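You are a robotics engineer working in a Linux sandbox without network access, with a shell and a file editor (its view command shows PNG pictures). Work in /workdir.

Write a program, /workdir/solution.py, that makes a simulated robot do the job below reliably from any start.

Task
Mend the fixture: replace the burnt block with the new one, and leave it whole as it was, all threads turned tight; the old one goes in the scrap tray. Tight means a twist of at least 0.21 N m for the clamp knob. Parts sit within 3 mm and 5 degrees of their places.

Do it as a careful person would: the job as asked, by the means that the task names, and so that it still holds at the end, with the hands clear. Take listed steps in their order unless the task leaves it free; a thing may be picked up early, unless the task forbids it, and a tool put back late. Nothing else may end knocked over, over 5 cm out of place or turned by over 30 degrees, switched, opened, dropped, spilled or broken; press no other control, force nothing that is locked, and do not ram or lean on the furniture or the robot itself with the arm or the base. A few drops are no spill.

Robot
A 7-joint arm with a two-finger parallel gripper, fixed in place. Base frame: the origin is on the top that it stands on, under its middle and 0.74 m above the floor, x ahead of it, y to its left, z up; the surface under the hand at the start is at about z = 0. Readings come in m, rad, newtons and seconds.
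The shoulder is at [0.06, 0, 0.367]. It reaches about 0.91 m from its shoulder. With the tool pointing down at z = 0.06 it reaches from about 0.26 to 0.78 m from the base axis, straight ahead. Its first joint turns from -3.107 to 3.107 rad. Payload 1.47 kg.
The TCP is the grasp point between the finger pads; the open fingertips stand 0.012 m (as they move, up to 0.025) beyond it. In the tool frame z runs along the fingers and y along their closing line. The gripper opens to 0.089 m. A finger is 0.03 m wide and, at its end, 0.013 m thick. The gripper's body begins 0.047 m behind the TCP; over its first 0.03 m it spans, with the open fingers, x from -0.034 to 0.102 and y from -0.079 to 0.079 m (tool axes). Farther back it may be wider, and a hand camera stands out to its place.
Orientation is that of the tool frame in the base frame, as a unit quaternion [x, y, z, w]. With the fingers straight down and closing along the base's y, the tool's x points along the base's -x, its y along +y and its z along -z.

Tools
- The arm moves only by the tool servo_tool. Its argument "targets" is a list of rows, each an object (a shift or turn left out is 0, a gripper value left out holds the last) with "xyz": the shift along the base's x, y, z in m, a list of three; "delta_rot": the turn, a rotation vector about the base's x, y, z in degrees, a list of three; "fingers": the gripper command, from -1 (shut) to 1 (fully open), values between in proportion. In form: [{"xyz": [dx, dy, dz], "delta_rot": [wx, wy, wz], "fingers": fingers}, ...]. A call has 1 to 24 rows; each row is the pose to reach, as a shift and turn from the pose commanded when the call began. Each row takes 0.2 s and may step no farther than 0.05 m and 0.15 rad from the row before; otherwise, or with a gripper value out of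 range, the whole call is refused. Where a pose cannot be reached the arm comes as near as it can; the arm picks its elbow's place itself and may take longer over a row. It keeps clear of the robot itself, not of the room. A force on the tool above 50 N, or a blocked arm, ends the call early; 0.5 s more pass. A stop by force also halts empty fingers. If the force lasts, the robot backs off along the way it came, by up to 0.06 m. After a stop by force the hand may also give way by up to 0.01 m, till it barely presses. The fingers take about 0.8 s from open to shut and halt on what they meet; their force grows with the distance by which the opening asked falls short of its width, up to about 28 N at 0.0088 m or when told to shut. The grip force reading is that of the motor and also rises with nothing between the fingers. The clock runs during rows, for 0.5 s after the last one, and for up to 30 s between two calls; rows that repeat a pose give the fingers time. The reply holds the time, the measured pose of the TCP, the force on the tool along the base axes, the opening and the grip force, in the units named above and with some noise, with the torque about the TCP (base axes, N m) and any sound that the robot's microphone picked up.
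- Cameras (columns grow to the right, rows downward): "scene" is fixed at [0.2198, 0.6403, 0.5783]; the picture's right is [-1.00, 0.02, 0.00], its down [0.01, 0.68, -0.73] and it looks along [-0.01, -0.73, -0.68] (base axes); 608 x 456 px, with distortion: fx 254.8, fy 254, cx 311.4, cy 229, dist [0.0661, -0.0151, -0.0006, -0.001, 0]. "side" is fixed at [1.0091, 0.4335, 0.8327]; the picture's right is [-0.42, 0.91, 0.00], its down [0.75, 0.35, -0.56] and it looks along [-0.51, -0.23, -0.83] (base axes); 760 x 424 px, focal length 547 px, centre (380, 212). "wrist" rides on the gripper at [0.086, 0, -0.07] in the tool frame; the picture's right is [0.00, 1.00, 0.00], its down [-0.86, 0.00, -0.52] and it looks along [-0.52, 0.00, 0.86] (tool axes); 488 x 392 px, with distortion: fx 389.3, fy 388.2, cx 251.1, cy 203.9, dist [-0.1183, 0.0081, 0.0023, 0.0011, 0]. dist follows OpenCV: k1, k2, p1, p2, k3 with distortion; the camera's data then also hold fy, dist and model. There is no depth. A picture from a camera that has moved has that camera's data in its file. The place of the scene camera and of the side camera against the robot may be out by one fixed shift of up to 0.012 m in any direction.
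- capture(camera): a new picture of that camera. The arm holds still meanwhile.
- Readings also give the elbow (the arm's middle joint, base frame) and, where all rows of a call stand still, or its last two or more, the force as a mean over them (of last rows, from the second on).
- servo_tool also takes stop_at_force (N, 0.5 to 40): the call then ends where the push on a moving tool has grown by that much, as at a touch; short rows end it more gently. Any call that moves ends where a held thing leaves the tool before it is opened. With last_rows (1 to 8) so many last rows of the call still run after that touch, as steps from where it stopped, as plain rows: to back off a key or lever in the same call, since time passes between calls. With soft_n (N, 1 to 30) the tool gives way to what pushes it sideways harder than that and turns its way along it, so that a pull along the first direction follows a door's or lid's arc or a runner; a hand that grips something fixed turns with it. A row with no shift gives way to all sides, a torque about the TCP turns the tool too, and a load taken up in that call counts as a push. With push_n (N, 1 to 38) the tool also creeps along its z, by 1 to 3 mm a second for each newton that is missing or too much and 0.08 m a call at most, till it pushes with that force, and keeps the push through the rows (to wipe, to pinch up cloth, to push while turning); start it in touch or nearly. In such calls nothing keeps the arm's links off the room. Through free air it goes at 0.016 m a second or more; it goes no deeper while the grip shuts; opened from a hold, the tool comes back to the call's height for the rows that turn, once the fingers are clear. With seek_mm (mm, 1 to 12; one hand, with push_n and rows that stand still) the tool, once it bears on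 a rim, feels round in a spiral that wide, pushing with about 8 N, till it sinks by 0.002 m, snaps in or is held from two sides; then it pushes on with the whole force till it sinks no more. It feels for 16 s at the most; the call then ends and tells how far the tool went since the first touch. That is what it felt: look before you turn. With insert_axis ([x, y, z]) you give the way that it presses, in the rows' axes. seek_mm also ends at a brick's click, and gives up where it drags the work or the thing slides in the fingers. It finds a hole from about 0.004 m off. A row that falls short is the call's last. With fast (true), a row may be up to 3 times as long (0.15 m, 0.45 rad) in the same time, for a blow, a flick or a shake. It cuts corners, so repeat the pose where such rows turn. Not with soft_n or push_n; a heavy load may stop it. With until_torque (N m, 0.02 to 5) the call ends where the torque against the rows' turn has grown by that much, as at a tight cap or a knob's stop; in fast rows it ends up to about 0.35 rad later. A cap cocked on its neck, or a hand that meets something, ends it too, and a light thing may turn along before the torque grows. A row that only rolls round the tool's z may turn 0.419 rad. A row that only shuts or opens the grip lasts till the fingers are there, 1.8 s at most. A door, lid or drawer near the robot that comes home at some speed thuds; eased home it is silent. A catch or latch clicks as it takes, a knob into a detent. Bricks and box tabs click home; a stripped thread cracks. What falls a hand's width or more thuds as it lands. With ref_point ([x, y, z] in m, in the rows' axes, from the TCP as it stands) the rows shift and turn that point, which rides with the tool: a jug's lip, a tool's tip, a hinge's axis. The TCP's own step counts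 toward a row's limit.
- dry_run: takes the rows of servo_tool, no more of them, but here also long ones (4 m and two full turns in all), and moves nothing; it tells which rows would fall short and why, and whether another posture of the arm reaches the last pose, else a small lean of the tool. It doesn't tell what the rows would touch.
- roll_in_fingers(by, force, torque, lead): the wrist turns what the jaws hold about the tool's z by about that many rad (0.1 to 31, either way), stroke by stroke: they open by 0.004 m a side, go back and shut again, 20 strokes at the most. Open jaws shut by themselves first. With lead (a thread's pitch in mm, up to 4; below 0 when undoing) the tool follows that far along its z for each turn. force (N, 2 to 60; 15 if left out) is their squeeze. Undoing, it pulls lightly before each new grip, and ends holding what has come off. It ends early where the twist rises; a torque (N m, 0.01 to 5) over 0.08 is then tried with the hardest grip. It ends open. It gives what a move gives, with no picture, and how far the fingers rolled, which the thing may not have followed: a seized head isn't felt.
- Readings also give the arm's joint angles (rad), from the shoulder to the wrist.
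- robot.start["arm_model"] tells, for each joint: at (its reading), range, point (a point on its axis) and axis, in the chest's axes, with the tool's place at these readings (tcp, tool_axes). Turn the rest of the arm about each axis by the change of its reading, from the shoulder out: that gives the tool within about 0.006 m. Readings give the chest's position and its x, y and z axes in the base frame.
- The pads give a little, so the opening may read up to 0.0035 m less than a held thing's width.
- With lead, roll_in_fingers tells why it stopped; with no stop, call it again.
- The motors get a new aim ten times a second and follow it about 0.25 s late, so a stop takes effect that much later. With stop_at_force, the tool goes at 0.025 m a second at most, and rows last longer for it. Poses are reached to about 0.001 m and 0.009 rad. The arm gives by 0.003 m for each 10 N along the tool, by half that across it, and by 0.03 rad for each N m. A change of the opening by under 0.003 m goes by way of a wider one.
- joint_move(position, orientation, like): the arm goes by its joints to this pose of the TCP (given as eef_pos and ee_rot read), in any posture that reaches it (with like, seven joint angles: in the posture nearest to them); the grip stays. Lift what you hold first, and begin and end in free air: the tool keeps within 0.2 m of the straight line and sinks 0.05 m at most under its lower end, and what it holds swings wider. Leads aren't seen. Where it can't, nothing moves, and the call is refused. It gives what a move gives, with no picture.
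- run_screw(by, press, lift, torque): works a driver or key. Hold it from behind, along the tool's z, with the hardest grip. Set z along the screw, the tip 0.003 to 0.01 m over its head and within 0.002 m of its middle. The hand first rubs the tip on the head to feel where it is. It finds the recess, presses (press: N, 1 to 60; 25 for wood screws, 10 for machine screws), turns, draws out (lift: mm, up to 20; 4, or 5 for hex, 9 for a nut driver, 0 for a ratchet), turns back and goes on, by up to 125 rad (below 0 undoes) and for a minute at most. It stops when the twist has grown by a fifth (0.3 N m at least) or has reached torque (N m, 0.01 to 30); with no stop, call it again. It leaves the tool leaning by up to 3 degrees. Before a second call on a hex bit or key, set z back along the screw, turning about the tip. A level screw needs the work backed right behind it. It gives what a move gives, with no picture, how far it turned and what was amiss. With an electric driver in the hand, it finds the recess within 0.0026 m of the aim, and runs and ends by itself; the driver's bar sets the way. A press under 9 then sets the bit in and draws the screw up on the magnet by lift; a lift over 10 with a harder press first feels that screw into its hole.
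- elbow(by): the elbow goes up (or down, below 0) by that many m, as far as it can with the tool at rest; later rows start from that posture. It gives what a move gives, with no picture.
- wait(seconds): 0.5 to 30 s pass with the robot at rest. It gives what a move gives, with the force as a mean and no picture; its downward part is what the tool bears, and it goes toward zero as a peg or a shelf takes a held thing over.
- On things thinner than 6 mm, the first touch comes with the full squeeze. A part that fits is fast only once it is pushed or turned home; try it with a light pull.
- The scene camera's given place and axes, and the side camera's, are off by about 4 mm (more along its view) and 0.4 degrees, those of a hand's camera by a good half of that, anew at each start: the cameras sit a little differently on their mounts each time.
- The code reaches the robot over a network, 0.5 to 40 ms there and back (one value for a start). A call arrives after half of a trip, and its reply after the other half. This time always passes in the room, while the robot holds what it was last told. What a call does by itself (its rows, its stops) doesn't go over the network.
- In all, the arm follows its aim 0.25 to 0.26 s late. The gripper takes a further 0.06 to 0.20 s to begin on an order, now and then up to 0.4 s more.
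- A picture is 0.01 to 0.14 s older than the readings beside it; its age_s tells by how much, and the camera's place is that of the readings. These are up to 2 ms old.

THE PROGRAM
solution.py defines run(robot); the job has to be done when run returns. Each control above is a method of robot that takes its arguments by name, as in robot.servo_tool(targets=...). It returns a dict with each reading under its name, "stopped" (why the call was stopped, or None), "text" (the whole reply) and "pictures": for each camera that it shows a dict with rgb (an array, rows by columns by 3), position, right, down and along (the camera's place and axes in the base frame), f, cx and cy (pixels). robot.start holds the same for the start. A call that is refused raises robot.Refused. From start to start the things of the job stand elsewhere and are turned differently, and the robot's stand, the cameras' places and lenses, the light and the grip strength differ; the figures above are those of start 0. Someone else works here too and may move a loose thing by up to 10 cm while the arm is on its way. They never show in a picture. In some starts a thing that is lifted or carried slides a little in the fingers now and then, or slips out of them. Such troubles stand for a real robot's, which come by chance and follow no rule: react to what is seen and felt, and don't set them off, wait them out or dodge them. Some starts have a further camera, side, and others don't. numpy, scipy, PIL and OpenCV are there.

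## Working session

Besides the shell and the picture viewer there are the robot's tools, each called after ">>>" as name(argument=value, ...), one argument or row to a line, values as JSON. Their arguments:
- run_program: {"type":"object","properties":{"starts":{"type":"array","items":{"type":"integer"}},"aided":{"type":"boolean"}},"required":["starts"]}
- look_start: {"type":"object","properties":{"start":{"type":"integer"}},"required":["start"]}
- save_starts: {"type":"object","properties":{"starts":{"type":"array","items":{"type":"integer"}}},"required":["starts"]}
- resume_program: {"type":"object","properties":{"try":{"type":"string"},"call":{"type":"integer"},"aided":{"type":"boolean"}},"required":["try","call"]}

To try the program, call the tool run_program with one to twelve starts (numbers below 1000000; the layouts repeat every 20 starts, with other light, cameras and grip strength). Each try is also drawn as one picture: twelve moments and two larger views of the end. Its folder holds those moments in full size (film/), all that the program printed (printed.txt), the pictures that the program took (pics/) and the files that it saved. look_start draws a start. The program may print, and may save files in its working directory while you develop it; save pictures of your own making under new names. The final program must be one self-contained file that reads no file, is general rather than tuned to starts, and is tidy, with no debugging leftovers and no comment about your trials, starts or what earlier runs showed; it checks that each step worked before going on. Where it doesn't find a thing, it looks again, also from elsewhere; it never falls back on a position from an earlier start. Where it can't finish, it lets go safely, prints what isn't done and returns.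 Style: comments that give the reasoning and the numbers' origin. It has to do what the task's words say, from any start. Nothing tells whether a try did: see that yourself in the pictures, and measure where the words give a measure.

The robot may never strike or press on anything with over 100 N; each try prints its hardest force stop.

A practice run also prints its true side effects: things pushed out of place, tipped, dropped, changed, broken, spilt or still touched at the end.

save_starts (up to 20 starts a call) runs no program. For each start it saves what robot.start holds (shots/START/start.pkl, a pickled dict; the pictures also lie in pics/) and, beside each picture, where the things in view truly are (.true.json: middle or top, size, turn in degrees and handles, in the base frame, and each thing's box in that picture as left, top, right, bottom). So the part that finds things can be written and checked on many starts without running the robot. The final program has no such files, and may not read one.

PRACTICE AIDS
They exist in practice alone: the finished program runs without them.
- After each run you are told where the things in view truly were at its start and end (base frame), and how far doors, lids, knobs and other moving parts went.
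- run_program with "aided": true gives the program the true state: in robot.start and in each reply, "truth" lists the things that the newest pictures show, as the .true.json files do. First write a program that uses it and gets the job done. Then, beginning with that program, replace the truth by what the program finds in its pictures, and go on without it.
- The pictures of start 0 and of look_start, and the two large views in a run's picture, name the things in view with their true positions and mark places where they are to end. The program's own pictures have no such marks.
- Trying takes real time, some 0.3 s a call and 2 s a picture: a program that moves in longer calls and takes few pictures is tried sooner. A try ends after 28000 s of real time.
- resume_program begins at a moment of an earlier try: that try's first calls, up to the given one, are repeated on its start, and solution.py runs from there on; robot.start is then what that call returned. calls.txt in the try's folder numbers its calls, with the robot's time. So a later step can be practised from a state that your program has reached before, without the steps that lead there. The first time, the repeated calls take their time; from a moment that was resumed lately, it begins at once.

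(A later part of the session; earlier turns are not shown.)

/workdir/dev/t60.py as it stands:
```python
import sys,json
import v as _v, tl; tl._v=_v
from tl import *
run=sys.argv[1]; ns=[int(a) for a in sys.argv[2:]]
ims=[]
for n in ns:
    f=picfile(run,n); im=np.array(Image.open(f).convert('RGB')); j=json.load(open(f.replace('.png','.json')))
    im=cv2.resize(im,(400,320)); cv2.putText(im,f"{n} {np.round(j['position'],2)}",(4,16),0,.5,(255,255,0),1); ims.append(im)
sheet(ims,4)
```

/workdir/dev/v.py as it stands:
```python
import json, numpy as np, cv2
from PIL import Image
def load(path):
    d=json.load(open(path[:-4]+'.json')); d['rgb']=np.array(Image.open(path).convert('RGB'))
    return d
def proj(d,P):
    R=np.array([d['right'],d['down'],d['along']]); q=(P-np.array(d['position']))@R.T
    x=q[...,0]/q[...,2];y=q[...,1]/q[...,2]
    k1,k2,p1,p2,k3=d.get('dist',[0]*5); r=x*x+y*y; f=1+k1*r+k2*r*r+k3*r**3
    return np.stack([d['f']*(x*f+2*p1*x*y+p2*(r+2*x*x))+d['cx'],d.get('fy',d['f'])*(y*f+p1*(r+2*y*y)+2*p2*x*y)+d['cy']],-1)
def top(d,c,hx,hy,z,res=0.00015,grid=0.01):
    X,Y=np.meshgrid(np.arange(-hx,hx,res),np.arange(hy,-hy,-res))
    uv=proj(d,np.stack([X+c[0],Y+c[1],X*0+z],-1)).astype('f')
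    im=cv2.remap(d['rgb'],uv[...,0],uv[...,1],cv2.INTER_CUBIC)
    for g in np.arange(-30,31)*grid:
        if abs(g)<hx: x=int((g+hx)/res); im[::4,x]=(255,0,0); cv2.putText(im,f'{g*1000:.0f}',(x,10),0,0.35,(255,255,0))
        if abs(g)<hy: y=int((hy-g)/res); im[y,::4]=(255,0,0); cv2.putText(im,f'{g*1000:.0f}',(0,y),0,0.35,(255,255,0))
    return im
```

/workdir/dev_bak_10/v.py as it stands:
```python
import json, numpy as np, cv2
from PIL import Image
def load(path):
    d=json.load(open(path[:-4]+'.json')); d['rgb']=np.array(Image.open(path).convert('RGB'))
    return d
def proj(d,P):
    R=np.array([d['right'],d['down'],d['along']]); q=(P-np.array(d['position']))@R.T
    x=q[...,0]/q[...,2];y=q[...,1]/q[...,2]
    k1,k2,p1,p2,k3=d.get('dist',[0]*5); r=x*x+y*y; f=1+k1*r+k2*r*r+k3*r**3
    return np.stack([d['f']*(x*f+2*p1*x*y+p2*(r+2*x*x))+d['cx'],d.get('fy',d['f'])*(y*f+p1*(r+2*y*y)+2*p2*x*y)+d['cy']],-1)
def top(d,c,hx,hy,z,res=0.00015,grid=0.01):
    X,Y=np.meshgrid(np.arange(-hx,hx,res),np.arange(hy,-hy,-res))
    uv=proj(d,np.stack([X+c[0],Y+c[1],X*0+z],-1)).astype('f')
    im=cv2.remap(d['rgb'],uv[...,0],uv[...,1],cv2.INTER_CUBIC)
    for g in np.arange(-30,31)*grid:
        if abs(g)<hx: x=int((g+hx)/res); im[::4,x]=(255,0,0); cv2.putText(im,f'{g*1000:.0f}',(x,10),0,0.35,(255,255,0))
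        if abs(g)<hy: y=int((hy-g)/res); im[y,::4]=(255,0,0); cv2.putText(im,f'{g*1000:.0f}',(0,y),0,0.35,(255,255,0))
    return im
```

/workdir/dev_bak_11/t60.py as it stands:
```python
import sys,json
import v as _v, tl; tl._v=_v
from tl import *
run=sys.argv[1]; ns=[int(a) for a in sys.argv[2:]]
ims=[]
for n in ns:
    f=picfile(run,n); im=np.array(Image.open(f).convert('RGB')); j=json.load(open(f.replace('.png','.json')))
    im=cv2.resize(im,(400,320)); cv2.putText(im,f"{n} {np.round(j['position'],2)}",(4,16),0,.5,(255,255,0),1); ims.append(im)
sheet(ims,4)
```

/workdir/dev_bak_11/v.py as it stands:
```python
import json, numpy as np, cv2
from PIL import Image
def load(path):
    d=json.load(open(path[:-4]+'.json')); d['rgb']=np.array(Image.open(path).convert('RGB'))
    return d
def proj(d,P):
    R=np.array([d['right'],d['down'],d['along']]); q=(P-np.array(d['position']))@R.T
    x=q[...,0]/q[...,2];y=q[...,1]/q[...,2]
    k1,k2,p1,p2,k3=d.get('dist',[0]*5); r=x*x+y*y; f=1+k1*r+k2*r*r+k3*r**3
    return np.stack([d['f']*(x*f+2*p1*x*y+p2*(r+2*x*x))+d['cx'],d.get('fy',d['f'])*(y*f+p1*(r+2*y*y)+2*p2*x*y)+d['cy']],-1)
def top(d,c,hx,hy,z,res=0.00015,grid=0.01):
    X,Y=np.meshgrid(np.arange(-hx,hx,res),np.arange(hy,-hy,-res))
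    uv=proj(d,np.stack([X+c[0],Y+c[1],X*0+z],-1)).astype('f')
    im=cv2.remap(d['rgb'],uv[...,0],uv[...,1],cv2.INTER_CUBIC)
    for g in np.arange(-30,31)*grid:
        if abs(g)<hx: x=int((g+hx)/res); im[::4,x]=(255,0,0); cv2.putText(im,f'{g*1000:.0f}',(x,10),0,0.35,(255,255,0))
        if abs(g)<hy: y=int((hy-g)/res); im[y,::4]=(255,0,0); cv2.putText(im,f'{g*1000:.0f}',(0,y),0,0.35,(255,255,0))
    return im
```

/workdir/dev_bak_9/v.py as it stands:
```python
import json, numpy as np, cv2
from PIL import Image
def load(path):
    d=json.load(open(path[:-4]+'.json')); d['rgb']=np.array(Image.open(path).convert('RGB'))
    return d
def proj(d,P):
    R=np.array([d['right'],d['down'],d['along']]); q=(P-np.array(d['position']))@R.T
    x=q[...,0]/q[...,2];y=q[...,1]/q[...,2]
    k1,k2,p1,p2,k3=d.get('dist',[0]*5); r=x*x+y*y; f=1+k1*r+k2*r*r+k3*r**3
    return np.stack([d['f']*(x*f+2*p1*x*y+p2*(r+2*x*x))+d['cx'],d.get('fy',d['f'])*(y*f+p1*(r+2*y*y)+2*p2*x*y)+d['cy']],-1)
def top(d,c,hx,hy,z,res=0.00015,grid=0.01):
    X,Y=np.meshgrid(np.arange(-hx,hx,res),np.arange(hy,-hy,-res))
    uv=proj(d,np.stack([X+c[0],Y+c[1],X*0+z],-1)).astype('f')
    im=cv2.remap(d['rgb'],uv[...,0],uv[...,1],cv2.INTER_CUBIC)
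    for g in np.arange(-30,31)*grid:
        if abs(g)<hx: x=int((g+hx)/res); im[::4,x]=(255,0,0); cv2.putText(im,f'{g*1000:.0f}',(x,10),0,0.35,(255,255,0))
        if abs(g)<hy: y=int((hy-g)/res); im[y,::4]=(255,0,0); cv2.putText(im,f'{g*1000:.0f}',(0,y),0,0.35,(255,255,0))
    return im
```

```bash
cd /workdir; sed -n 1,330p dev/p1_vision.py
```

```text
"""Mend the test fixture: swap its burnt block for the new one.

The order is the leaflet's, first backwards and then forwards: knob off, guide
plate off, burnt block into the scrap tray, new block in, plate on, knob tight.

Things are found by colour, then measured by fitting their edges to pictures of
the hand camera, which is first calibrated on the bolted-down fixture. Whatever
is loose is looked at again just before it is gripped, measured again in the
fingers before it is fitted, and checked after it is let go.

Units are metres and radians. A pose is a 4 x 4 matrix; a thing's own frame
lies in the middle of its foot, with x along its length and z up.
"""
import contextlib
import itertools

import cv2
import numpy as np
from numpy.linalg import inv, norm
from scipy.spatial import ConvexHull, cKDTree
from scipy.spatial.transform import Rotation

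MM = 1e-3
DEG = np.pi / 180
UP = np.array([0.0, 0.0, 1.0])


# ---------------------------------------------------------------- poses

def pose(xyz=(0, 0, 0), turn=(0, 0, 0)):
    """The pose of a shift and a rotation vector."""
    T = np.eye(4)
    T[:3, :3] = cv2.Rodrigues(np.array(turn, float))[0]
    T[:3, 3] = xyz
    return T


def level(x, y, yaw, z=0.0):
    return pose((x, y, z), (0, 0, yaw))


def pointing_down(xyz, yaw):
    """A tool pose with the fingers down; the camera looks along the heading yaw."""
    return pose(xyz, (0, 0, yaw)) @ pose(turn=(0, np.pi, 0))


def apply(T, points):
    return np.asarray(points) @ T[:3, :3].T + T[:3, 3]


def raised(T, by):
    return pose((0, 0, by)) @ T


def nudged(T, step, about=(0, 0, 0)):
    """T shifted and turned along the base axes, about a point of its own frame."""
    centre = apply(T, about)
    return pose(centre + step[:3], step[3:6]) @ pose(-centre) @ T


def turn_between(A, B):
    return Rotation.from_matrix(B[:3, :3] @ A[:3, :3].T).as_rotvec()


def heading(T):
    return np.arctan2(T[1, 0], T[0, 0])


def tilt(T):
    return np.arccos(np.clip(T[2, 2], -1, 1))


def wrapped(angle, period=2 * np.pi):
    return (angle + period / 2) % period - period / 2


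def unit(v):
    return v / np.maximum(norm(v, axis=-1, keepdims=True), 1e-12)


def grid(*axes):
    return np.array(list(itertools.product(*axes)), float)


# ---------------------------------------------------------------- shapes

class Solid:
    """A convex body, given by its corners in millimetres."""

    def __init__(self, corners):
        self.corners = np.array(corners, float) * MM
        self.planes = np.unique(ConvexHull(self.corners).equations.round(7), axis=0)

    def distance(self, points):
        """A lower bound on the distance of points from it; negative inside."""
        return (points @ self.planes[:, :3].T + self.planes[:, 3]).max(-1)

    def blocks(self, points, eye, behind=False):
        """Which points it hides from the eye (with behind: or is the backdrop of)."""
        height = points @ self.planes[:, :3].T + self.planes[:, 3] + 0.1 * MM
        rate = unit(eye - points) @ self.planes[:, :3].T
        rate[np.abs(rate) < 1e-9] = 1e-9
        cut = -height / rate
        enter = np.where(rate < 0, cut, -np.inf).max(1)
        leave = np.where(rate > 0, cut, np.inf).min(1)
        return leave > (enter if behind else np.maximum(enter, 0))


def box(length, width, z0, z1, x=0, y=0):
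    return Solid(grid((x - length / 2, x + length / 2), (y - width / 2, y + width / 2), (z0, z1)))


def circle(diameter, z, sides=24):
    angle = np.arange(sides) * 2 * np.pi / sides
    return np.c_[diameter / 2 * np.cos(angle), diameter / 2 * np.sin(angle), np.full(sides, z)]


def turned(*rings):
    """A body of revolution from (diameter, height) pairs."""
    return Solid(np.vstack([circle(d, z) for d, z in rings]))


def rectangle(length, width, z, x=0):
    return np.array([(x + i * length / 2, j * width / 2, z) for i, j in ((-1, -1), (1, -1), (1, 1), (-1, 1))])


def along_loop(corners, spacing):
    """Evenly spaced points on a closed polygon, and its direction at each."""
    sides = np.roll(corners, -1, 0) - corners
    ends = np.cumsum(norm(sides, axis=1))
    at = np.arange(spacing / 2, ends[-1], spacing)
    k = np.searchsorted(ends, at)
    way = unit(sides)[k]
    return corners[k] + sides[k] - way * (ends[k] - at)[:, None], way


class Shape:
    """A thing as convex solids, plus the creases (closed loops, mm) that show on it.

    colours: for each solid, the colours that it may show; the first of all is the thing's own.
    handle: the box (mm) that the pads may bear on. tips: the fingertips' height (mm) over
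    its foot in the proper grip. rests: the turns (degrees) in which it can come to lie.
    floors: the heights (mm) at which it is expected to. tint: weights of red, green and blue
    that set it off from all round it. walls: its true build, if it is hollow. marks: patches
    (mm) on its top that look alike, and tell the top from the underside.
    """

    def __init__(self, colours, solids, creases=(), is_round=False, handle=None, tips=0, rests=(), floors=(0,),
                 tint=None, walls=None, marks=()):
        self.colours, self.solids, self.is_round = [names.split() for names in colours], solids, is_round
        self.tint, self.walls, self.marks = tint, walls or solids, np.array(marks) * MM
        self.upended = pose((0, 0, solids[0].corners[:, 2].max()), (np.pi, 0, 0))   # leaves its body in place
        self.creases = [np.array(loop) * MM for loop in creases]
        self.corners = np.vstack([s.corners for s in solids])
        self.middle = (self.corners.min(0) + self.corners.max(0)) / 2
        self.size = np.ptp(self.corners, axis=0)
        self.tips, self.floors = tips * MM, floors
        self.rests = [np.eye(4)] + [pose(turn=np.array(turn) * DEG) for turn in rests]
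        # Corners alone would let the stud pass through the middle of the long plate.
        spread = grid(np.linspace(-1, 1, 15), (-1, 0, 1), (0,)) * np.ptp(solids[0].corners, axis=0) / 2
        self.points = self.corners if is_round else np.vstack([self.corners, spread])
        if handle:
            self.handle = grid(*np.linspace(handle.corners.min(0), handle.corners.max(0), 5).T)

    def lowest(self, T):
        return apply(T, self.corners)[:, 2].min()

    def off_floor(self, T):
        """How far it is over the nearest of its floors."""
        return min(self.lowest(T) - np.array(self.floors) * MM, key=abs)

    def resting(self, T, xy):
        """The pose T, shifted so that it lies on the bench with its middle at xy."""
        return pose((*(xy - apply(T, self.middle)[:2]), -self.lowest(T))) @ T

    def edges(self, view, T):
        """Points of the edges that the view should show, the edges' directions, and which are on the outline."""
        to_camera = inv(view.pose) @ T
        eye = inv(to_camera)[:3, 3]
        spacing = 3 * norm(eye - self.middle) / view.focal[0]       # about every third pixel
        points, ways = [], []
        for solid in self.solids:
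            q = apply(to_camera, solid.corners)
            rim = cv2.convexHull((q[:, :2] / np.maximum(q[:, 2:], 1e-3)).astype('f'), returnPoints=False)
            p, w = along_loop(solid.corners[rim.ravel()], spacing)
            keep = np.ones(len(p), bool)
            for other in self.solids:
                if other is not solid:      # a part's outline hardly shows against the part itself
                    keep &= ~other.blocks(p, eye, behind=bool(self.colours))
            points.append(p[keep])
            ways.append(w[keep])
        outline = cKDTree(view.pixels(apply(T, np.vstack(points))))
        for loop in self.creases:
            p, w = along_loop(loop, spacing)
            keep = outline.query(view.pixels(apply(T, p)))[0] > 4   # closer edges blur into one
            for solid in self.solids:
                if solid.distance(loop).max() > -0.5 * MM:          # a recess is not hidden by its host
                    keep &= ~solid.blocks(p, eye)
            points.append(p[keep])
            ways.append(w[keep])
        points, ways = np.vstack(points), np.vstack(ways)
        keep = view.shows(apply(T, points))
        return points[keep], ways[keep], (np.arange(len(points)) < outline.n)[keep]


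# The parts' sizes (mm) were measured in pictures of the hand camera.
POCKET_X = 52           # both pockets, from the stud
POCKET_FLOOR = 16       # the top of the base
RIM_TOP = 21
PLATE_SEAT = 30         # the plate lies on the blocks' shoulders and the stud's collar
KNOB_SEAT = 42
STUD_TOP = 54
THREAD_START = 49.5     # height of the knob's foot when it rests on the first turn
PITCH = 1.25            # an M8 stud
BRIDGE = 56             # between the plate's two recesses, which are 34 mm wide and 5 mm deep
TRAY_FLOOR = 4

BASE = box(188, 88, 0, POCKET_FLOOR)
STUD = turned((8, 0), (8, STUD_TOP))
FRAME = [BASE, STUD, turned((16, 0), (16, PLATE_SEAT))] + [box(54, 40, 0, RIM_TOP, x) for x in (-POCKET_X, POCKET_X)]
PATCH = grid(*[np.linspace(-1, 1, 9)] * 2, (0,))
PINS = [centre + 1.8 * PATCH for centre in grid(np.linspace(-12.5, 12.5, 6), (-6, 6), (20.3,))]
# On a block the fingertips must stay above its pocket's rim, 5 mm over its foot.
BLOCK_BUILD = dict(
    solids=[box(44, 30, 0, 14),
            Solid(np.vstack([rectangle(32, 20, 14), rectangle(32, 20, 18.5), rectangle(29, 17, 20)]))],
    creases=[rectangle(44, 30, z) for z in (0, 14)] + [rectangle(14, 30, x, 7)[:, ::-1] for x in (-22, 22)],
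    handle=box(44, 30, 0, 14), tips=6.8, rests=[(90, 0, 0), (0, 90, 0), (180, 0, 0)], tint=(0.4, 0.8, -1.2), marks=PINS)
BLOCK = Shape(['orange', 'orange'], floors=(0, POCKET_FLOOR), **BLOCK_BUILD)
# In the fingers its outline fits two pitches, 30 degrees apart; from so close, its top's chamfers tell which it is.
CHAMFERS = [np.array([(16, -10, 18.5), (16, 10, 18.5), (14.5, 8.5, 20), (14.5, -8.5, 20)]) * (end, 1, 1)
            for end in (-1, 1)]
HELD_BLOCK = Shape(['orange', 'orange'], **{**BLOCK_BUILD, 'creases': BLOCK_BUILD['creases'] + CHAMFERS})
BURNT = Shape(['orange black', 'black'], floors=(0, TRAY_FLOOR, POCKET_FLOOR), **BLOCK_BUILD)
RECESS_SIDES = [((x, 18, 12) + 4 * PATCH) * (1, side, 1) for x in (-66, -52, -38, 38, 52, 66) for side in (-1, 1)]
PLATE = Shape(['white'], [box(174, 54, 0, 12)],
              [loop for z in (0, 12) for loop in (rectangle(174, 54, z), circle(9.8, z))]
              + [rectangle(33, 21, z, x) for x in (-POCKET_X, POCKET_X) for z in (0, 7)],
              handle=box(30, 54, 0, 12), tips=2, rests=[(0, 90, 0), (90, 0, 0)], floors=(0, PLATE_SEAT),
              marks=RECESS_SIDES)
KNOB = Shape(['black', 'black'], [turned((20, 0), (20, 17)), turned((32, 17), (32, 27.4), (18, 29.4), (2, 30))],
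             is_round=True, handle=box(10, 10, 15, 28), tips=10, rests=[(90, 0, 0), (70, 0, 0), (180, 0, 0)])
TRAY = Shape(['red white orange black'],
             [Solid(np.vstack([rectangle(*size, z) for z in (0, 27.5) for size in ((128.5, 99), (119, 108.5))]))],
             tint=(1, -1, 0), walls=[box(130, 110, 0, TRAY_FLOOR)] + [box(5, 110, 0, 28, x=x) for x in (-62.5, 62.5)]
             + [box(130, 5, 0, 28, y=y) for y in (-52.5, 52.5)])
TRAY_FACE = grid(np.linspace(-58, 58, 9), np.linspace(-48, 48, 9), (TRAY_FLOOR,)) * MM
FIXTURE = Shape([], [BASE, box(174, 54, PLATE_SEAT, KNOB_SEAT)],
                [rectangle(174, 54, KNOB_SEAT)]
                + [rectangle(33, 21, PLATE_SEAT + 7, x) for x in (-POCKET_X, POCKET_X)])
# The leaflet is a board that leans back by 30 degrees over its foot; its front faces -y.
LEAFLET = Shape([], [Solid([(x, y, z) for x in (-210, 210) for y, z in ((-97, 0), (-93, 0), (54, 265), (58, 263))]),
                     box(420, 193, 0, 3)])


def fingertip(opening):
    """How far the fingertips stand beyond the TCP (felt on the bench at six openings)."""
    return np.interp(opening, np.array([0, 18, 31, 53, 71, 89]) * MM,
                     np.array([24.3, 25.2, 24.9, 22.9, 18.6, 12.4]) * MM)


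def finger_solids(opening):
    """Each finger's pad, with the 1.5 mm next to it that lie in its shadow, and its wider links (tool frame)."""
    tip, half = fingertip(opening) / MM, opening / 2 / MM
    return [solid for side in (-1, 1) for solid in (
        box(32, 15.5, tip - 60, tip, y=side * (half + 6.25)),
        box(36, 30, tip - 65, tip - 28, y=side * (half + 19)))]


# ---------------------------------------------------------------- pictures

def camera_pose(picture):
    T = np.eye(4)
    T[:3, :3] = Rotation.from_matrix(np.array([picture[k] for k in ('right', 'down', 'along')]).T).as_matrix()
    T[:3, 3] = picture['position']
    return T


def before_lens(corners, near=0.03):
    """The corners of that part of a convex body (camera frame) which is before the lens; the rest has no pixels."""
    ahead = corners[:, 2] >= near
    if ahead.all():
        return corners
    cuts = [a + (b - a) * (a[2] - near) / (a[2] - b[2]) for a in corners[ahead] for b in corners[~ahead]]
    return np.vstack([corners[ahead], *cuts])


MAT_RATIOS = np.array([0.14, 0.07])     # log G/R and log G/B of the green bench mat in neutral light; grey has 0


def colour_ratios(rgb):
    smooth = cv2.GaussianBlur(rgb, (0, 0), 1.0) + 4         # the offset calms the ratios in dark places
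    return smooth, np.log(smooth[..., 1:2] / smooth[..., ::2])


def white_balanced(rgb):
    """The picture less its colour cast, and the mat's brightness in it. A cast can be as strong as the mat's own
    colour, so the mat is taken to be the greenest of the large pale patches, if that stands out from grey."""
    smooth, ratios = colour_ratios(rgb)
    pale, greenness = (np.abs(ratios) < 0.45).all(2), ratios.sum(2)
    least, most = np.percentile(greenness[pale], (5, 98))
    patch = pale & (greenness > most - 0.1)
    cast, light = np.median(ratios[patch], axis=0), 140.0   # the mat's usual brightness
    # The mat is 0.2 greener than any grey, be that the neutral one or the least green of the picture.
    if cast.sum() > min(0.1, least + 0.19):
        cast, light = cast - MAT_RATIOS, np.median(smooth[..., 1][patch])
    return rgb * np.exp([cast[0], 0, cast[1]], dtype='f'), light


def colour_masks(rgb, mat_light):
    """Sort the pixels of a balanced picture by colour, with the mat as grey card."""
    smooth, ratios = colour_ratios(rgb)
    a, b = np.moveaxis(ratios - MAT_RATIOS, 2, 0)                   # the mat is at 0, grey at (-0.13, -0.07)
    light = smooth.max(2) / mat_light
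    mat = (a + b > -0.095) & (a > -0.09) & (np.abs(b) < 0.12) & (light > 0.3)
    blue = (b < -0.17) & (a > 0.02) & (light > 0.3)
    red, green, blue_part = np.exp(-ratios[..., 0]), 1.0, np.exp(-ratios[..., 1])
    hue = (red - green) / np.maximum(red - blue_part, 1e-3)         # yellow 0.1, orange 0.45, red 1
    vivid = red - np.minimum(blue_part, green) > 0.25 * red
    grey = ~mat & ~blue & ~vivid
    relief = np.abs(light - cv2.blur(light, (9, 9)))
    return {'mat': mat, 'white': grey & (light > 0.72), 'black': grey & (light <= 0.72),
            'orange': vivid & (hue > 0.27) & (hue < 0.72),
            'red': vivid & (hue > 0.8) & (red > 1.3),
            'print': ~mat & (cv2.dilate(relief, np.ones((15, 15), np.uint8)) > 0.15)}


class View:
    """A picture with its camera. For the hand camera also the tool's pose and the fingers."""
```

```bash
cd /workdir; sed -n 330,744p dev/p1_vision.py
```

```text
    def __init__(self, picture, mount=None, correction=None, opening=0.0):
        self.rgb, mat_light = white_balanced(np.asarray(picture['rgb'], 'f')[..., :3])
        self.height, self.width = self.rgb.shape[:2]
        self.focal = np.array([picture['f'], picture.get('fy', picture['f'])], float)
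        self.centre = np.array([picture['cx'], picture['cy']], float)
        self.lens = np.array(picture.get('dist', np.zeros(5)), float)
        self.given = self.pose = camera_pose(picture)
        self.masks = colour_masks(self.rgb, mat_light)
        self.screens = []                                           # (solid, pose) of all that hides edges
        self.open = np.ones((self.height, self.width), bool)        # where the hand is not in the way
        if mount is not None:
            self.pose = self.given @ correction
            self.tool = self.given @ inv(mount)
            self.cover(finger_solids(opening), self.tool)

    def cover(self, solids, T):
        """Leave out what these solids, right in front of the lens, hide."""
        self.screens += [(solid, T) for solid in solids]
        self.open &= ~self.silhouette(solids, T, grow=5)

    def lens_pixels(self, q):
        """Pixels of points in the camera's frame (OpenCV's lens model)."""
        x, y = np.moveaxis(q[..., :2] / np.maximum(q[..., 2:], 1e-3), -1, 0)
        k1, k2, p1, p2, k3 = self.lens
        # The polynomial folds back far outside the picture, so it is held at the corners' radius.
        r2 = np.minimum(x * x + y * y, 1.3 * np.sum((self.centre / self.focal) ** 2))
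        gain = 1 + r2 * (k1 + r2 * (k2 + r2 * k3))
        bent = np.stack([x * gain + 2 * p1 * x * y + p2 * (r2 + 2 * x * x),
                         y * gain + 2 * p2 * x * y + p1 * (r2 + 2 * y * y)], -1)
        return np.clip(bent * self.focal + self.centre, -8000, 8000)

    def pixels(self, points):
        return self.lens_pixels(apply(inv(self.pose), points))

    def point_at(self, pixel, z):
        """Where a pixel's ray meets the height z; None if it doesn't."""
        matrix = np.array([[self.focal[0], 0, self.centre[0]], [0, self.focal[1], self.centre[1]], [0, 0, 1]])
        flat = cv2.undistortPoints(np.array([[pixel]], float), matrix, self.lens).ravel()
        ray = self.pose[:3, :3] @ np.r_[flat, 1]
        return self.pose[:3, 3] + ray * (z - self.pose[2, 3]) / ray[2] if ray[2] < -0.1 else None

    def inside(self, uv, border):
        return (uv >= border).all(-1) & (uv <= (self.width - 1 - border, self.height - 1 - border)).all(-1)

    def shows(self, points):
        """Which points are in the picture and not behind anything known."""
        seen = self.inside(self.pixels(points), 5)
        for solid, T in self.screens:
            back = inv(T)
            seen &= ~solid.blocks(apply(back, points), apply(back, self.pose[:3, 3]))
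        return seen

    def sample(self, colour, points):
        """For each point: whether it is in view, and whether it has that colour there."""
        uv = self.pixels(points)
        u, v = np.moveaxis(np.clip(uv.round().astype(int), 0, (self.width - 1, self.height - 1)), -1, 0)
        seen = self.inside(uv, 1) & self.open[v, u]
        return seen, seen & self.masks[colour][v, u]

    def share(self, colour, points):
        """Of the points in view, the share that has that colour."""
        seen, has = self.sample(colour, points)
        return has.sum() / max(seen.sum(), 1)

    def silhouette(self, solids, T, grow=0):
        canvas = np.zeros((self.height, self.width), np.uint8)
        to_camera = inv(self.pose) @ T
        for solid in solids:
            uv = self.lens_pixels(before_lens(apply(to_camera, solid.corners)))
            if len(uv):
                cv2.fillConvexPoly(canvas, cv2.convexHull((uv * 8).astype(np.int32)), 1, shift=3)
        if grow:
            canvas = cv2.dilate(canvas, np.ones((2 * grow + 1,) * 2, np.uint8))
        return canvas.view(bool)

    def find_edges(self, uv, normal, reach, tint, outline):
        """The offset (px) and strength of the best colour step within reach, across each edge point.
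        With a tint only that counts, and on an outline it must fall outward."""
        steps = np.arange(-reach - 1.5, reach + 1.51, 0.5)
        profile = 0
        for aside in (-1.5, 0, 1.5):            # averaged along the edge against the grain
            at = (uv + aside * normal[:, ::-1] * (1, -1))[:, None] + steps[:, None] * normal[:, None]
            profile = profile + cv2.remap(self.rgb, at.astype('f'), None, cv2.INTER_CUBIC,
                                          borderMode=cv2.BORDER_REPLICATE) / 3
        fall = profile[:, :-2] - profile[:, 2:]
        slope = norm(fall, axis=2)
        if tint:
            slope[outline] = np.maximum(fall[outline] @ tint, 0)
        before, here, after, steps = slope[:, :-2], slope[:, 1:-1], slope[:, 2:], steps[2:-2]
        peaks = here * ((here > before) & (here >= after))
        best = np.arange(len(uv)), (peaks * np.exp(-0.5 * (steps / reach) ** 2)).argmax(1)
        vertex = 0.25 * (before - after) / np.minimum(before - 2 * here + after, -1e-6)
        return steps[best[1]] + np.clip(vertex[best], -0.25, 0.25), peaks[best]


# ---------------------------------------------------------------- fitting

EDGE_CONTRAST = 4.5     # grey levels a pixel; the mat's own grain is about a third of this


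def edge_matches(shape, view, T, reach):
    """Model edge points, the picture's edges next to them, their normals, and how many were sought."""
    points, ways, outline = shape.edges(view, T)
    if not len(points):
        return points, np.zeros((0, 2)), np.zeros((0, 2)), 0
    uv = view.pixels(apply(T, points))
    normal = unit(view.pixels(apply(T, points + 0.1 * MM * ways)) - uv)[:, ::-1] * (1, -1)
    offset, strength = view.find_edges(uv, normal, reach, shape.tint, outline)
    found = strength > EDGE_CONTRAST
    return points[found], (uv + offset[:, None] * normal)[found], normal[found], len(points)


def agreement(shape, views, T):
    """The share of the shape's edges that lie on an edge of the picture, in the worst view."""
    shares = []
    near = 1.2 if len(views) == 1 else 2.0      # px; views disagree by what the calibration leaves
    for view in views:
        points, uv, _, sought = edge_matches(shape, view, T, 3)
        shares.append(np.sum(norm(view.pixels(apply(T, points)) - uv, axis=1) < near) / max(sought, 20))
    return min(shares)


def fit_edges(shape, views, model, spread, reaches=(7, 5, 3, 2, 2), start=0):
    """Robust Gauss-Newton on edge distances. model(x) sets the cameras and returns the
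    thing's pose; spread is how far each entry of x may be expected to stray from 0."""
    spread = np.array(spread, float)
    x = start / spread

    def misses(x):
        T = model(x * spread)
        return np.concatenate([((view.pixels(apply(T, p)) - uv) * n).sum(1)
                               for view, (p, uv, n, _) in zip(views, matches)])

    for reach in reaches:
        T = model(x * spread)
        matches = [edge_matches(shape, view, T, reach) for view in views]
        if sum(len(m[0]) for m in matches) < 12:
            break
        miss = misses(x)
        slope = np.stack([(misses(x + 1e-3 * e) - miss) / 1e-3 for e in np.eye(len(x))], 1)
        step = np.zeros(len(x))
        for _ in range(6):
            # Neighbouring points err together, so each counts as good to 2 px only.
            weighted = slope.T / (1 + ((miss + slope @ step) / (0.3 * reach)) ** 2) / 2 ** 2
            step = -np.linalg.solve(weighted @ slope + np.eye(len(x)), weighted @ miss + x)
        x = x + step
    return model(x * spread)


# How far a fit may shift (x, y, z) and turn (about x, y, z) a thing.
LYING_FLAT = (20 * MM, 20 * MM, 0.05 * MM, 0.03 * DEG, 0.03 * DEG, 20 * DEG)
LEVEL = (20 * MM, 20 * MM, 20 * MM, 0.03 * DEG, 0.03 * DEG, 20 * DEG)
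ANY_WAY = (20 * MM,) * 3 + (20 * DEG,) * 3


def fit_pose(shape, views, T, spread, **options):
    return fit_edges(shape, views, lambda x: nudged(T, x, shape.middle), spread, **options)


MOUNT_ERROR = (3 * MM,) * 3 + (0.5 * DEG,) * 3      # a little over the stated 2 mm and 0.2 degrees


def fit_mount(views, T):
    """The fixture's pose and the hand camera's correction, fitted together to views from all round: the mount's
    error turns with the hand. It can shift a picture by more than lies between two edges, so the fit is
    started from where each view by itself shows the fixture."""
    def model(x):
        for view in views:
            view.pose = view.given @ pose(x[6:9], x[9:])
        return nudged(T, x)

    def own_fit(view):
        fits = [fit_pose(FIXTURE, [view], pose(shift) @ T, LEVEL) for shift in grid((-7, 0, 7), (-7, 0, 7), (0,)) * MM]
        return max(fits, key=lambda fit: agreement(FIXTURE, [view], fit))

    model(np.zeros(12))
    owns = [own_fit(view) for view in views]
    # A view shows the fixture at its true place, less the camera's shift.
    rates = np.vstack([np.c_[np.eye(3, 2), -view.given[:3, :3]] for view in views])
    x, y, *shift = np.linalg.lstsq(rates, np.ravel([(own - T)[:3, 3] for own in owns]), rcond=None)[0]
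    yaw = np.median([turn_between(T, own)[2] for own in owns])
    fit = fit_edges(FIXTURE, views, model, LYING_FLAT + MOUNT_ERROR, start=np.r_[x, y, 0, 0, 0, yaw, shift, 0, 0, 0])
    return fit, inv(views[0].given) @ views[0].pose


def levelled(shape, T):
    """T, tipped by the least angle that makes one of its axes plumb."""
    axes = np.vstack([T[:3, :3].T, -T[:3, :3].T])
    up = axes[axes[:, 2].argmax()]
    return nudged(T, np.r_[0, 0, 0, unit(np.cross(up, UP)) * np.arccos(min(up[2], 1))], shape.middle)


def fit_at_rest(shape, views, T):
    """The plainest pose that explains the pictures: flat on a known floor, else level, else anyhow."""
    if shape is TRAY:
        return fit_pose(shape, views, T, LYING_FLAT, reaches=(12, 8, 5, 3, 2))
    free = fit_pose(shape, views, T, ANY_WAY)
    sunk = max(-shape.lowest(free) / MM, 0)         # nothing is under the bench, so such a fit counts for less
    needed = agreement(shape, views, free) - 0.08 - 0.05 * sunk
    for start in (T, free):
        flat = fit_pose(shape, views, levelled(shape, start), LEVEL)
        trials = [flat]
        if abs(shape.off_floor(flat)) < 4 * MM or shape.lowest(flat) < 0:
            sight = views[-1].pose[:3, 3] - flat[:3, 3]
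            on_floor = pose(-shape.off_floor(flat) * sight / sight[2]) @ flat
            trials.insert(0, fit_pose(shape, views, on_floor, LYING_FLAT, reaches=(4, 3, 2)))
        for trial in trials:
            if agreement(shape, views, trial) >= needed:
                return trial
    return free


def wrong_face(shape, views, T):
    """Top and underside have the same outline; says whether the pictures show the other one than T has up.
    In the mean picture of the marks, less any even slope, a top spans 13 grey levels or more, an underside 1."""
    upright = T[2, 2] > 0
    if not shape.marks.size or abs(T[2, 2]) < 0.7 or (shape is BURNT and upright):
        return False
    spans = []
    for view in views:
        marks = [patch for patch in apply(T, shape.marks * (1, 1, upright)) if view.shows(patch[[0, -1]]).all()]
        if len(marks) >= 3:
            grey = view.rgb.mean(2)
            mean = cv2.remap(grey, view.pixels(marks).astype('f'), None, cv2.INTER_LINEAR).mean(0)
            slope = PATCH + UP
            spans.append(np.ptp(mean - slope @ np.linalg.lstsq(slope, mean, rcond=None)[0]))
    return bool(spans) and (max(spans) > 6) != upright


def colour_share(shape, view, T):
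    """The share of the thing's pixels that have its colours, in its worst solid."""
    left = view.open
    eye = apply(inv(T), view.pose[:3, 3])
    distance = [abs(solid.corners[:, 2].mean() - eye[2]) for solid in shape.solids]     # they are stacked along z
    whole = np.count_nonzero(view.silhouette(shape.solids, T) & left)
    shares = []
    for k in np.argsort(distance):
        drawn = view.silhouette([shape.solids[k]], T) & left
        left = left & ~drawn
        if np.count_nonzero(drawn) > max(0.25 * whole, 30):
            shares.append(np.any([view.masks[colour][drawn] for colour in shape.colours[k]], axis=0).mean())
    return min(shares, default=0.0)


def likeness(shape, views, T):
    """0 to 1: how well both edges and colours bear out the pose."""
    return agreement(shape, views, T) * min(1.0, min(colour_share(shape, view, T) for view in views) / 0.6)


SURE, LIKELY, FAINT = 0.85, 0.55, 0.35      # likeness of a clean match, a usable one, and one worth a second look


def climb(score, T, steps, about):
    """Pattern search for the pose of highest score; steps are rows of shift and turn."""
    best = score(T)
    for scale in (1, 0.5, 0.25):
        for _ in range(12):
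            start = best
            for step, sign in itertools.product(steps, (scale, -scale)):
                trial = nudged(T, sign * step, about)
                value = score(trial)
                if value > best:
                    best, T = value, trial
            if best == start:
                break
    return best, T


def blobs(view, shape, ignore=False):
    """Patches of the shape's colour and about its size: (filled mask, its middle in space)."""
    mask = view.masks[shape.colours[0][0]] & view.open & ~np.asarray(ignore)
    mask = cv2.morphologyEx(mask.astype(np.uint8), cv2.MORPH_OPEN, np.ones((2, 2), np.uint8))
    # The scorch mark cuts the burnt block's orange into pieces, up to 25 mm apart.
    gap = int(np.clip(25 * MM * view.focal[0] / view.pose[2, 3], 3, 61)) if shape is BURNT else 3
    joined = cv2.morphologyEx(mask, cv2.MORPH_CLOSE, np.ones((gap | 1,) * 2, np.uint8))
    for contour in cv2.findContours(joined, cv2.RETR_EXTERNAL, cv2.CHAIN_APPROX_SIMPLE)[0]:
        hull = cv2.convexHull(contour)
        moments = cv2.moments(hull)
        if moments['m00'] < 20:
            continue
        point = view.point_at(np.array([moments['m10'], moments['m01']]) / moments['m00'], shape.middle[2])
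        if point is None or norm(point[:2]) > 1.0:      # well out of the arm's reach
            continue
        depth = apply(inv(view.pose), point)[2]
        if 0.25 < moments['m00'] * (depth / view.focal[0]) ** 2 / (shape.size[0] * shape.size[1]) < 4:
            yield cv2.fillConvexPoly(np.zeros_like(mask), hull, 1).view(bool), point


def fit_blob(shape, view, blob, point, rest=np.eye(4), any_height=False):
    """The pose, lying as in rest, whose silhouette best covers the blob; and their overlap (0 to 1)."""
    area = np.count_nonzero(blob & view.open)

    def overlap(T):
        drawn = view.silhouette(shape.solids, T) & view.open
        both = np.count_nonzero(drawn & blob)
        return both / max(np.count_nonzero(drawn) + area - both, 1)

    T = max((shape.resting(level(0, 0, yaw) @ rest, point[:2]) for yaw in np.arange(24) * 15 * DEG), key=overlap)
    stride = shape.size[0] / 15
    steps = [(stride, 0, 0, 0, 0, 0), (0, stride, 0, 0, 0, 0), (0, 0, 0, 0, 0, 8 * DEG)]
    if any_height:
        steps.append((*(10 * MM * unit(view.pose[:3, 3] - point)), 0, 0, 0))
    return climb(overlap, T, np.array(steps), shape.middle)


def propped_plates(view, point):
    """The likeliest rough poses of the plate near a point. On or against the fixture, its white runs into that of
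    the label and the rims; so its face, with the two windows, is sought in every plane that it may lie in."""
    cell = 3 * MM

    def plane(length, width):
        return np.insert(np.mgrid[-length:length + 1, -width:width + 1].T * cell, 2, PLATE.size[2], axis=2)

    def whiteness(points):
        seen, white = view.sample('white', points)
        return np.where(seen, white, 0.5).astype('f')

    def best(matches, count):
        return [T for _, T in sorted(matches, key=lambda match: -match[0])[:count]]

    face, field = plane(31, 11), plane(55, 35)          # the plate with a rim of 6 mm; and 7 cm all round that
    x, y, _ = np.moveaxis(np.abs(face) / MM, 2, 0)
    weights = np.where((x < 87) & (y < 27) & ~((np.abs(x - POCKET_X) < 16) & (y < 10)), 1, -1.5).astype('f')
    matches = []
    for z, yaw, roll, pitch in grid((0, 15, 30), range(0, 180, 6), (-22, 0, 22), (-25, -12, 0, 12, 25)):
        T = pose(view.point_at(view.pixels(point), z * MM), yaw * DEG * UP) @ pose(turn=(roll * DEG, pitch * DEG, 0))
        _, score, _, at = cv2.minMaxLoc(cv2.matchTemplate(whiteness(apply(T, field)), weights, cv2.TM_CCORR))
        matches.append((score, T @ pose(field[at[::-1]] - face[0, 0])))
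    nearer = np.r_[8 * MM * unit(view.pose[:3, 3] - point), 0, 0, 0]
    steps = np.vstack([np.diag([cell, cell, cell, 8 * DEG, 8 * DEG, 2 * DEG]), nearer])
    return best([climb(lambda T: (whiteness(apply(T, face)) * weights).sum(), T, steps, PLATE.middle)
                 for T in best(matches, 8)], 3)


def sightings(shape, views, ignore):
    """Rough poses of all that could be the shape lying on the bench, the likeliest first."""
    found = []
    ring = along_loop(rectangle(*(shape.size[:2] + 80 * MM), 0), 10 * MM)[0]
    for view in views:
        for blob, point in blobs(view, shape, ignore(view)):
            overlap, T = fit_blob(shape, view, blob, point)
            seen, mat = view.sample('mat', apply(T, ring))      # the leaflet's drawings have no mat round them
            if overlap > 0.4:
                found.append((overlap + mat.sum() / max(seen.sum(), 1) / 2 + seen.mean() / 4, T))
    return [T for _, T in sorted(found, key=lambda entry: -entry[0])]


# ---------------------------------------------------------------- the bench from above

BENCH_CORNER, BENCH_SIZE = np.array([-0.45, -0.95]), np.array([1.55, 1.9])    # the arm's reach, and a margin


def bench_cells(cell):
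    return np.moveaxis(np.indices((BENCH_SIZE / cell).astype(int)), 0, -1) * cell + BENCH_CORNER


def bench_map(views, colour, z, cell):
    """For each cell of the bench, whether some view shows the colour at the height z there."""
    points = np.insert(bench_cells(cell), 2, z, axis=2)
    return np.any([view.sample(colour, points)[1] for view in views], axis=0)


def bench_outline(views):
    """The mat's hull, as a tall solid: walls stand only beyond it."""
    cell = 10 * MM
    mat = cv2.erode(bench_map(views, 'mat', 0, cell).astype(np.uint8), np.ones((5, 5), np.uint8))     # drops specks
    points = np.vstack([bench_cells(cell)[mat > 0] / MM, circle(400, 0)[:, :2]])    # the robot stands on it, too
    return Solid(np.vstack([np.insert(points, 2, z, axis=1) for z in (-3000, 3000)]))


def match_pattern(views, pattern, cell, yaws, bias=lambda cells, yaw: 0):
    """The best score of a pattern of (colour, weight, points in mm), and the level pose that has it."""
    pad = int(np.ceil(max(norm(points[:, :2], axis=1).max() for *_, points in pattern) * MM / cell))
    layers = [(np.pad(bench_map(views, colour, z * MM, cell), pad) * np.float32(weight / len(points)),
               points[points[:, 2] == z] * MM)
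              for colour, weight, points in pattern for z in np.unique(points[:, 2])]
    cells = bench_cells(cell)
    rows, columns = cells.shape[:2]
    best = -np.inf, None
    for yaw in yaws:
        total = np.zeros((rows, columns), 'f')
        for image, points in layers:
            for i, j in (apply(level(0, 0, yaw), points)[:, :2] / cell).round().astype(int) + pad:
                total += image[i:i + rows, j:j + columns]
        total = cv2.blur(total, (3, 3)) + bias(cells, yaw)      # the blur picks the middle of a plateau
        if total.max() > best[0]:
            best = total.max(), level(*cells.reshape(-1, 2)[total.argmax()], yaw)
    return best


def find_fixture(view):
    """A white frame with a dark knob and two windows, as an island on the mat; the score is 1 at most."""
    frame = np.vstack([grid((-78, -62, -46, -30, 30, 46, 62, 78), (-21, 21), (KNOB_SEAT,)),
                       grid((-82, 82), (-10, 10), (KNOB_SEAT,))])
    dark = np.vstack([grid((-POCKET_X - 6, -POCKET_X + 6, POCKET_X - 6, POCKET_X + 6), (0,), (PLATE_SEAT + 6,)),
                      grid((-7, 7), (-7, 7), (68,))])
    island = grid(np.linspace(-85, 85, 7), (-36, 0, 36), (POCKET_FLOOR,))
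    shore = along_loop(rectangle(260, 140, 0), 30)[0]
    pattern = [('white', 0.5, frame), ('white', -0.3, dark), ('mat', -0.7, island), ('red', -0.7, island),
               ('mat', 0.5, shore)]
    return match_pattern([view], pattern, 4 * MM, np.arange(0, 180, 5) * DEG)


def find_leaflet(views, fixture):
    """The leaflet: printed paper, no mat within its outline, and mat all round its foot."""
    board = np.array([(x, -95 + 0.575 * z, z) for x, z in grid(np.linspace(-198, 198, 11), (12, 70, 130, 190, 250))])
    foot = grid(np.linspace(-198, 198, 11), (-85, 0, 85), (0,))
    pattern = [('mat', -2.0, np.vstack([board, foot])), ('mat', 1.0, along_loop(rectangle(446, 219, 0), 20)[0]),
               ('print', 0.6, board)]

    def facing_away(cells, yaw):        # it is there to be read at work
        return -0.3 * (unit(fixture[:2, 3] - cells) @ (np.sin(yaw), -np.cos(yaw)) < 0.2)

    return match_pattern(views, pattern, 8 * MM, np.arange(0, 360, 3) * DEG, facing_away)
```

```bash
cd /workdir/dev; export OMP_NUM_THREADS=1; sed -n 236,252p ../runs/071_start3000/log.txt | cut -c1-250; grep -n "capture" ../runs/071_start3000/calls.txt | awk '{print $1}' | cut -d: -f1 | tr '\n' ' '; python3 t60.py 071_start3000 261 263 271 273 276 278 280 282
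```

```text
      like 1.00 edges 1.00 colour 0.97
 #244 recognise1 sound block 1.00 [571.5, 150.4, 16.0] yaw 0.2 tilt 0.0 ERR [-0.5, 0.4, -0.0] dyaw 0.2 truetilt 0
done: check the other block
   #245 at [0.5249, 0.278, 0.1352] [0.738, 0.518, -0.211, 1.946, 0.162, 0.693, 1.459] lack 0.001
      like 0.98 edges 0.98 colour 0.87
 #246 recognise1 guide plate 0.98 [523.0, 279.4, -0.0] yaw 0.4 tilt 0.0 ERR [-0.0, 0.4, -0.0] dyaw 0.4 truetilt 0
   #247 t=551.7 servo_tool {} [0.5249, 0.278, 0.1352] j7 1.46 force: [0.7, -0.3, -0.3] | mean force: [-0.17, 0.0, -0.12] | wrist_torque: [0.0, 0.01, 0.03] | width: 0.074 | grasp_force: 0.0
   #249 at [0.5238, 0.2788, 0.0414] [0.55, 0.724, -0.007, 1.92, 0.003, 0.499, 0.536] lack 0.001
      like 0.96 edges 0.96 colour 0.84
 #250 close_on guide plate [523.4, 279.5, -0.0] yaw 0.4 tilt 0.0 ERR [0.4, 0.5, -0.0] dyaw 0.4 truetilt 0 lean [ 0.  0. -0.] twist 0.54 w 0.054
   #252 settled [ 0.3  0.3 -0.2] [-0.2 -0.1 -0. ]
   #253 t=563.7 servo_tool {} [0.5237, 0.2794, 0.0244] j7 0.54 force: [-0.7, 0.9, 0.7] | mean force: [-0.11, -0.13, 0.2] | wrist_torque: [0.03, -0.06, -0.04] | width: 0.0538 | grasp_force: 27.6
   #258 t=571.9 servo_tool {} [0.5183, 0.1496, 0.1097] j7 0.30 force: [-0.3, 0.4, -0.5] | mean force: [-0.01, -0.18, -0.02] | wrist_torque: [0.01, -0.04, 0.01] | width: 0.0 | grasp_force: 21.7
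the guide plate has slipped out of the fingers; trying again
   #259 t=573.2 servo_tool {} [0.5183, 0.1496, 0.1096] j7 0.30 force: [-0.3, 0.6, 0.2] | mean force: [-0.23, -0.16, 0.02] | wrist_torque: [0.01, -0.01, 0.01] | width: 0.0595 | grasp_force: 0.0
   #260 at [0.5235, 0.2095, 0.1359] [0.408, 0.421, 0.016, 2.089, -0.009, 0.632, 0.302] lack -0.0
      like 0.04 edges 0.14 colour 0.18
5 7 9 11 13 15 17 19 22 32 42 57 59 62 68 75 77 80 89 91 94 102 109 111 113 116 127 129 133 144 146 149 155 161 163 167 169 172 181 188 190 193 202 205 212 218 220 223 235 242 244 246 250 261 263 266 269 271 273 276 278 280 282 284 286 294 296 298 300 302 304 306 309 311 313 315 317 319 321 323 
```

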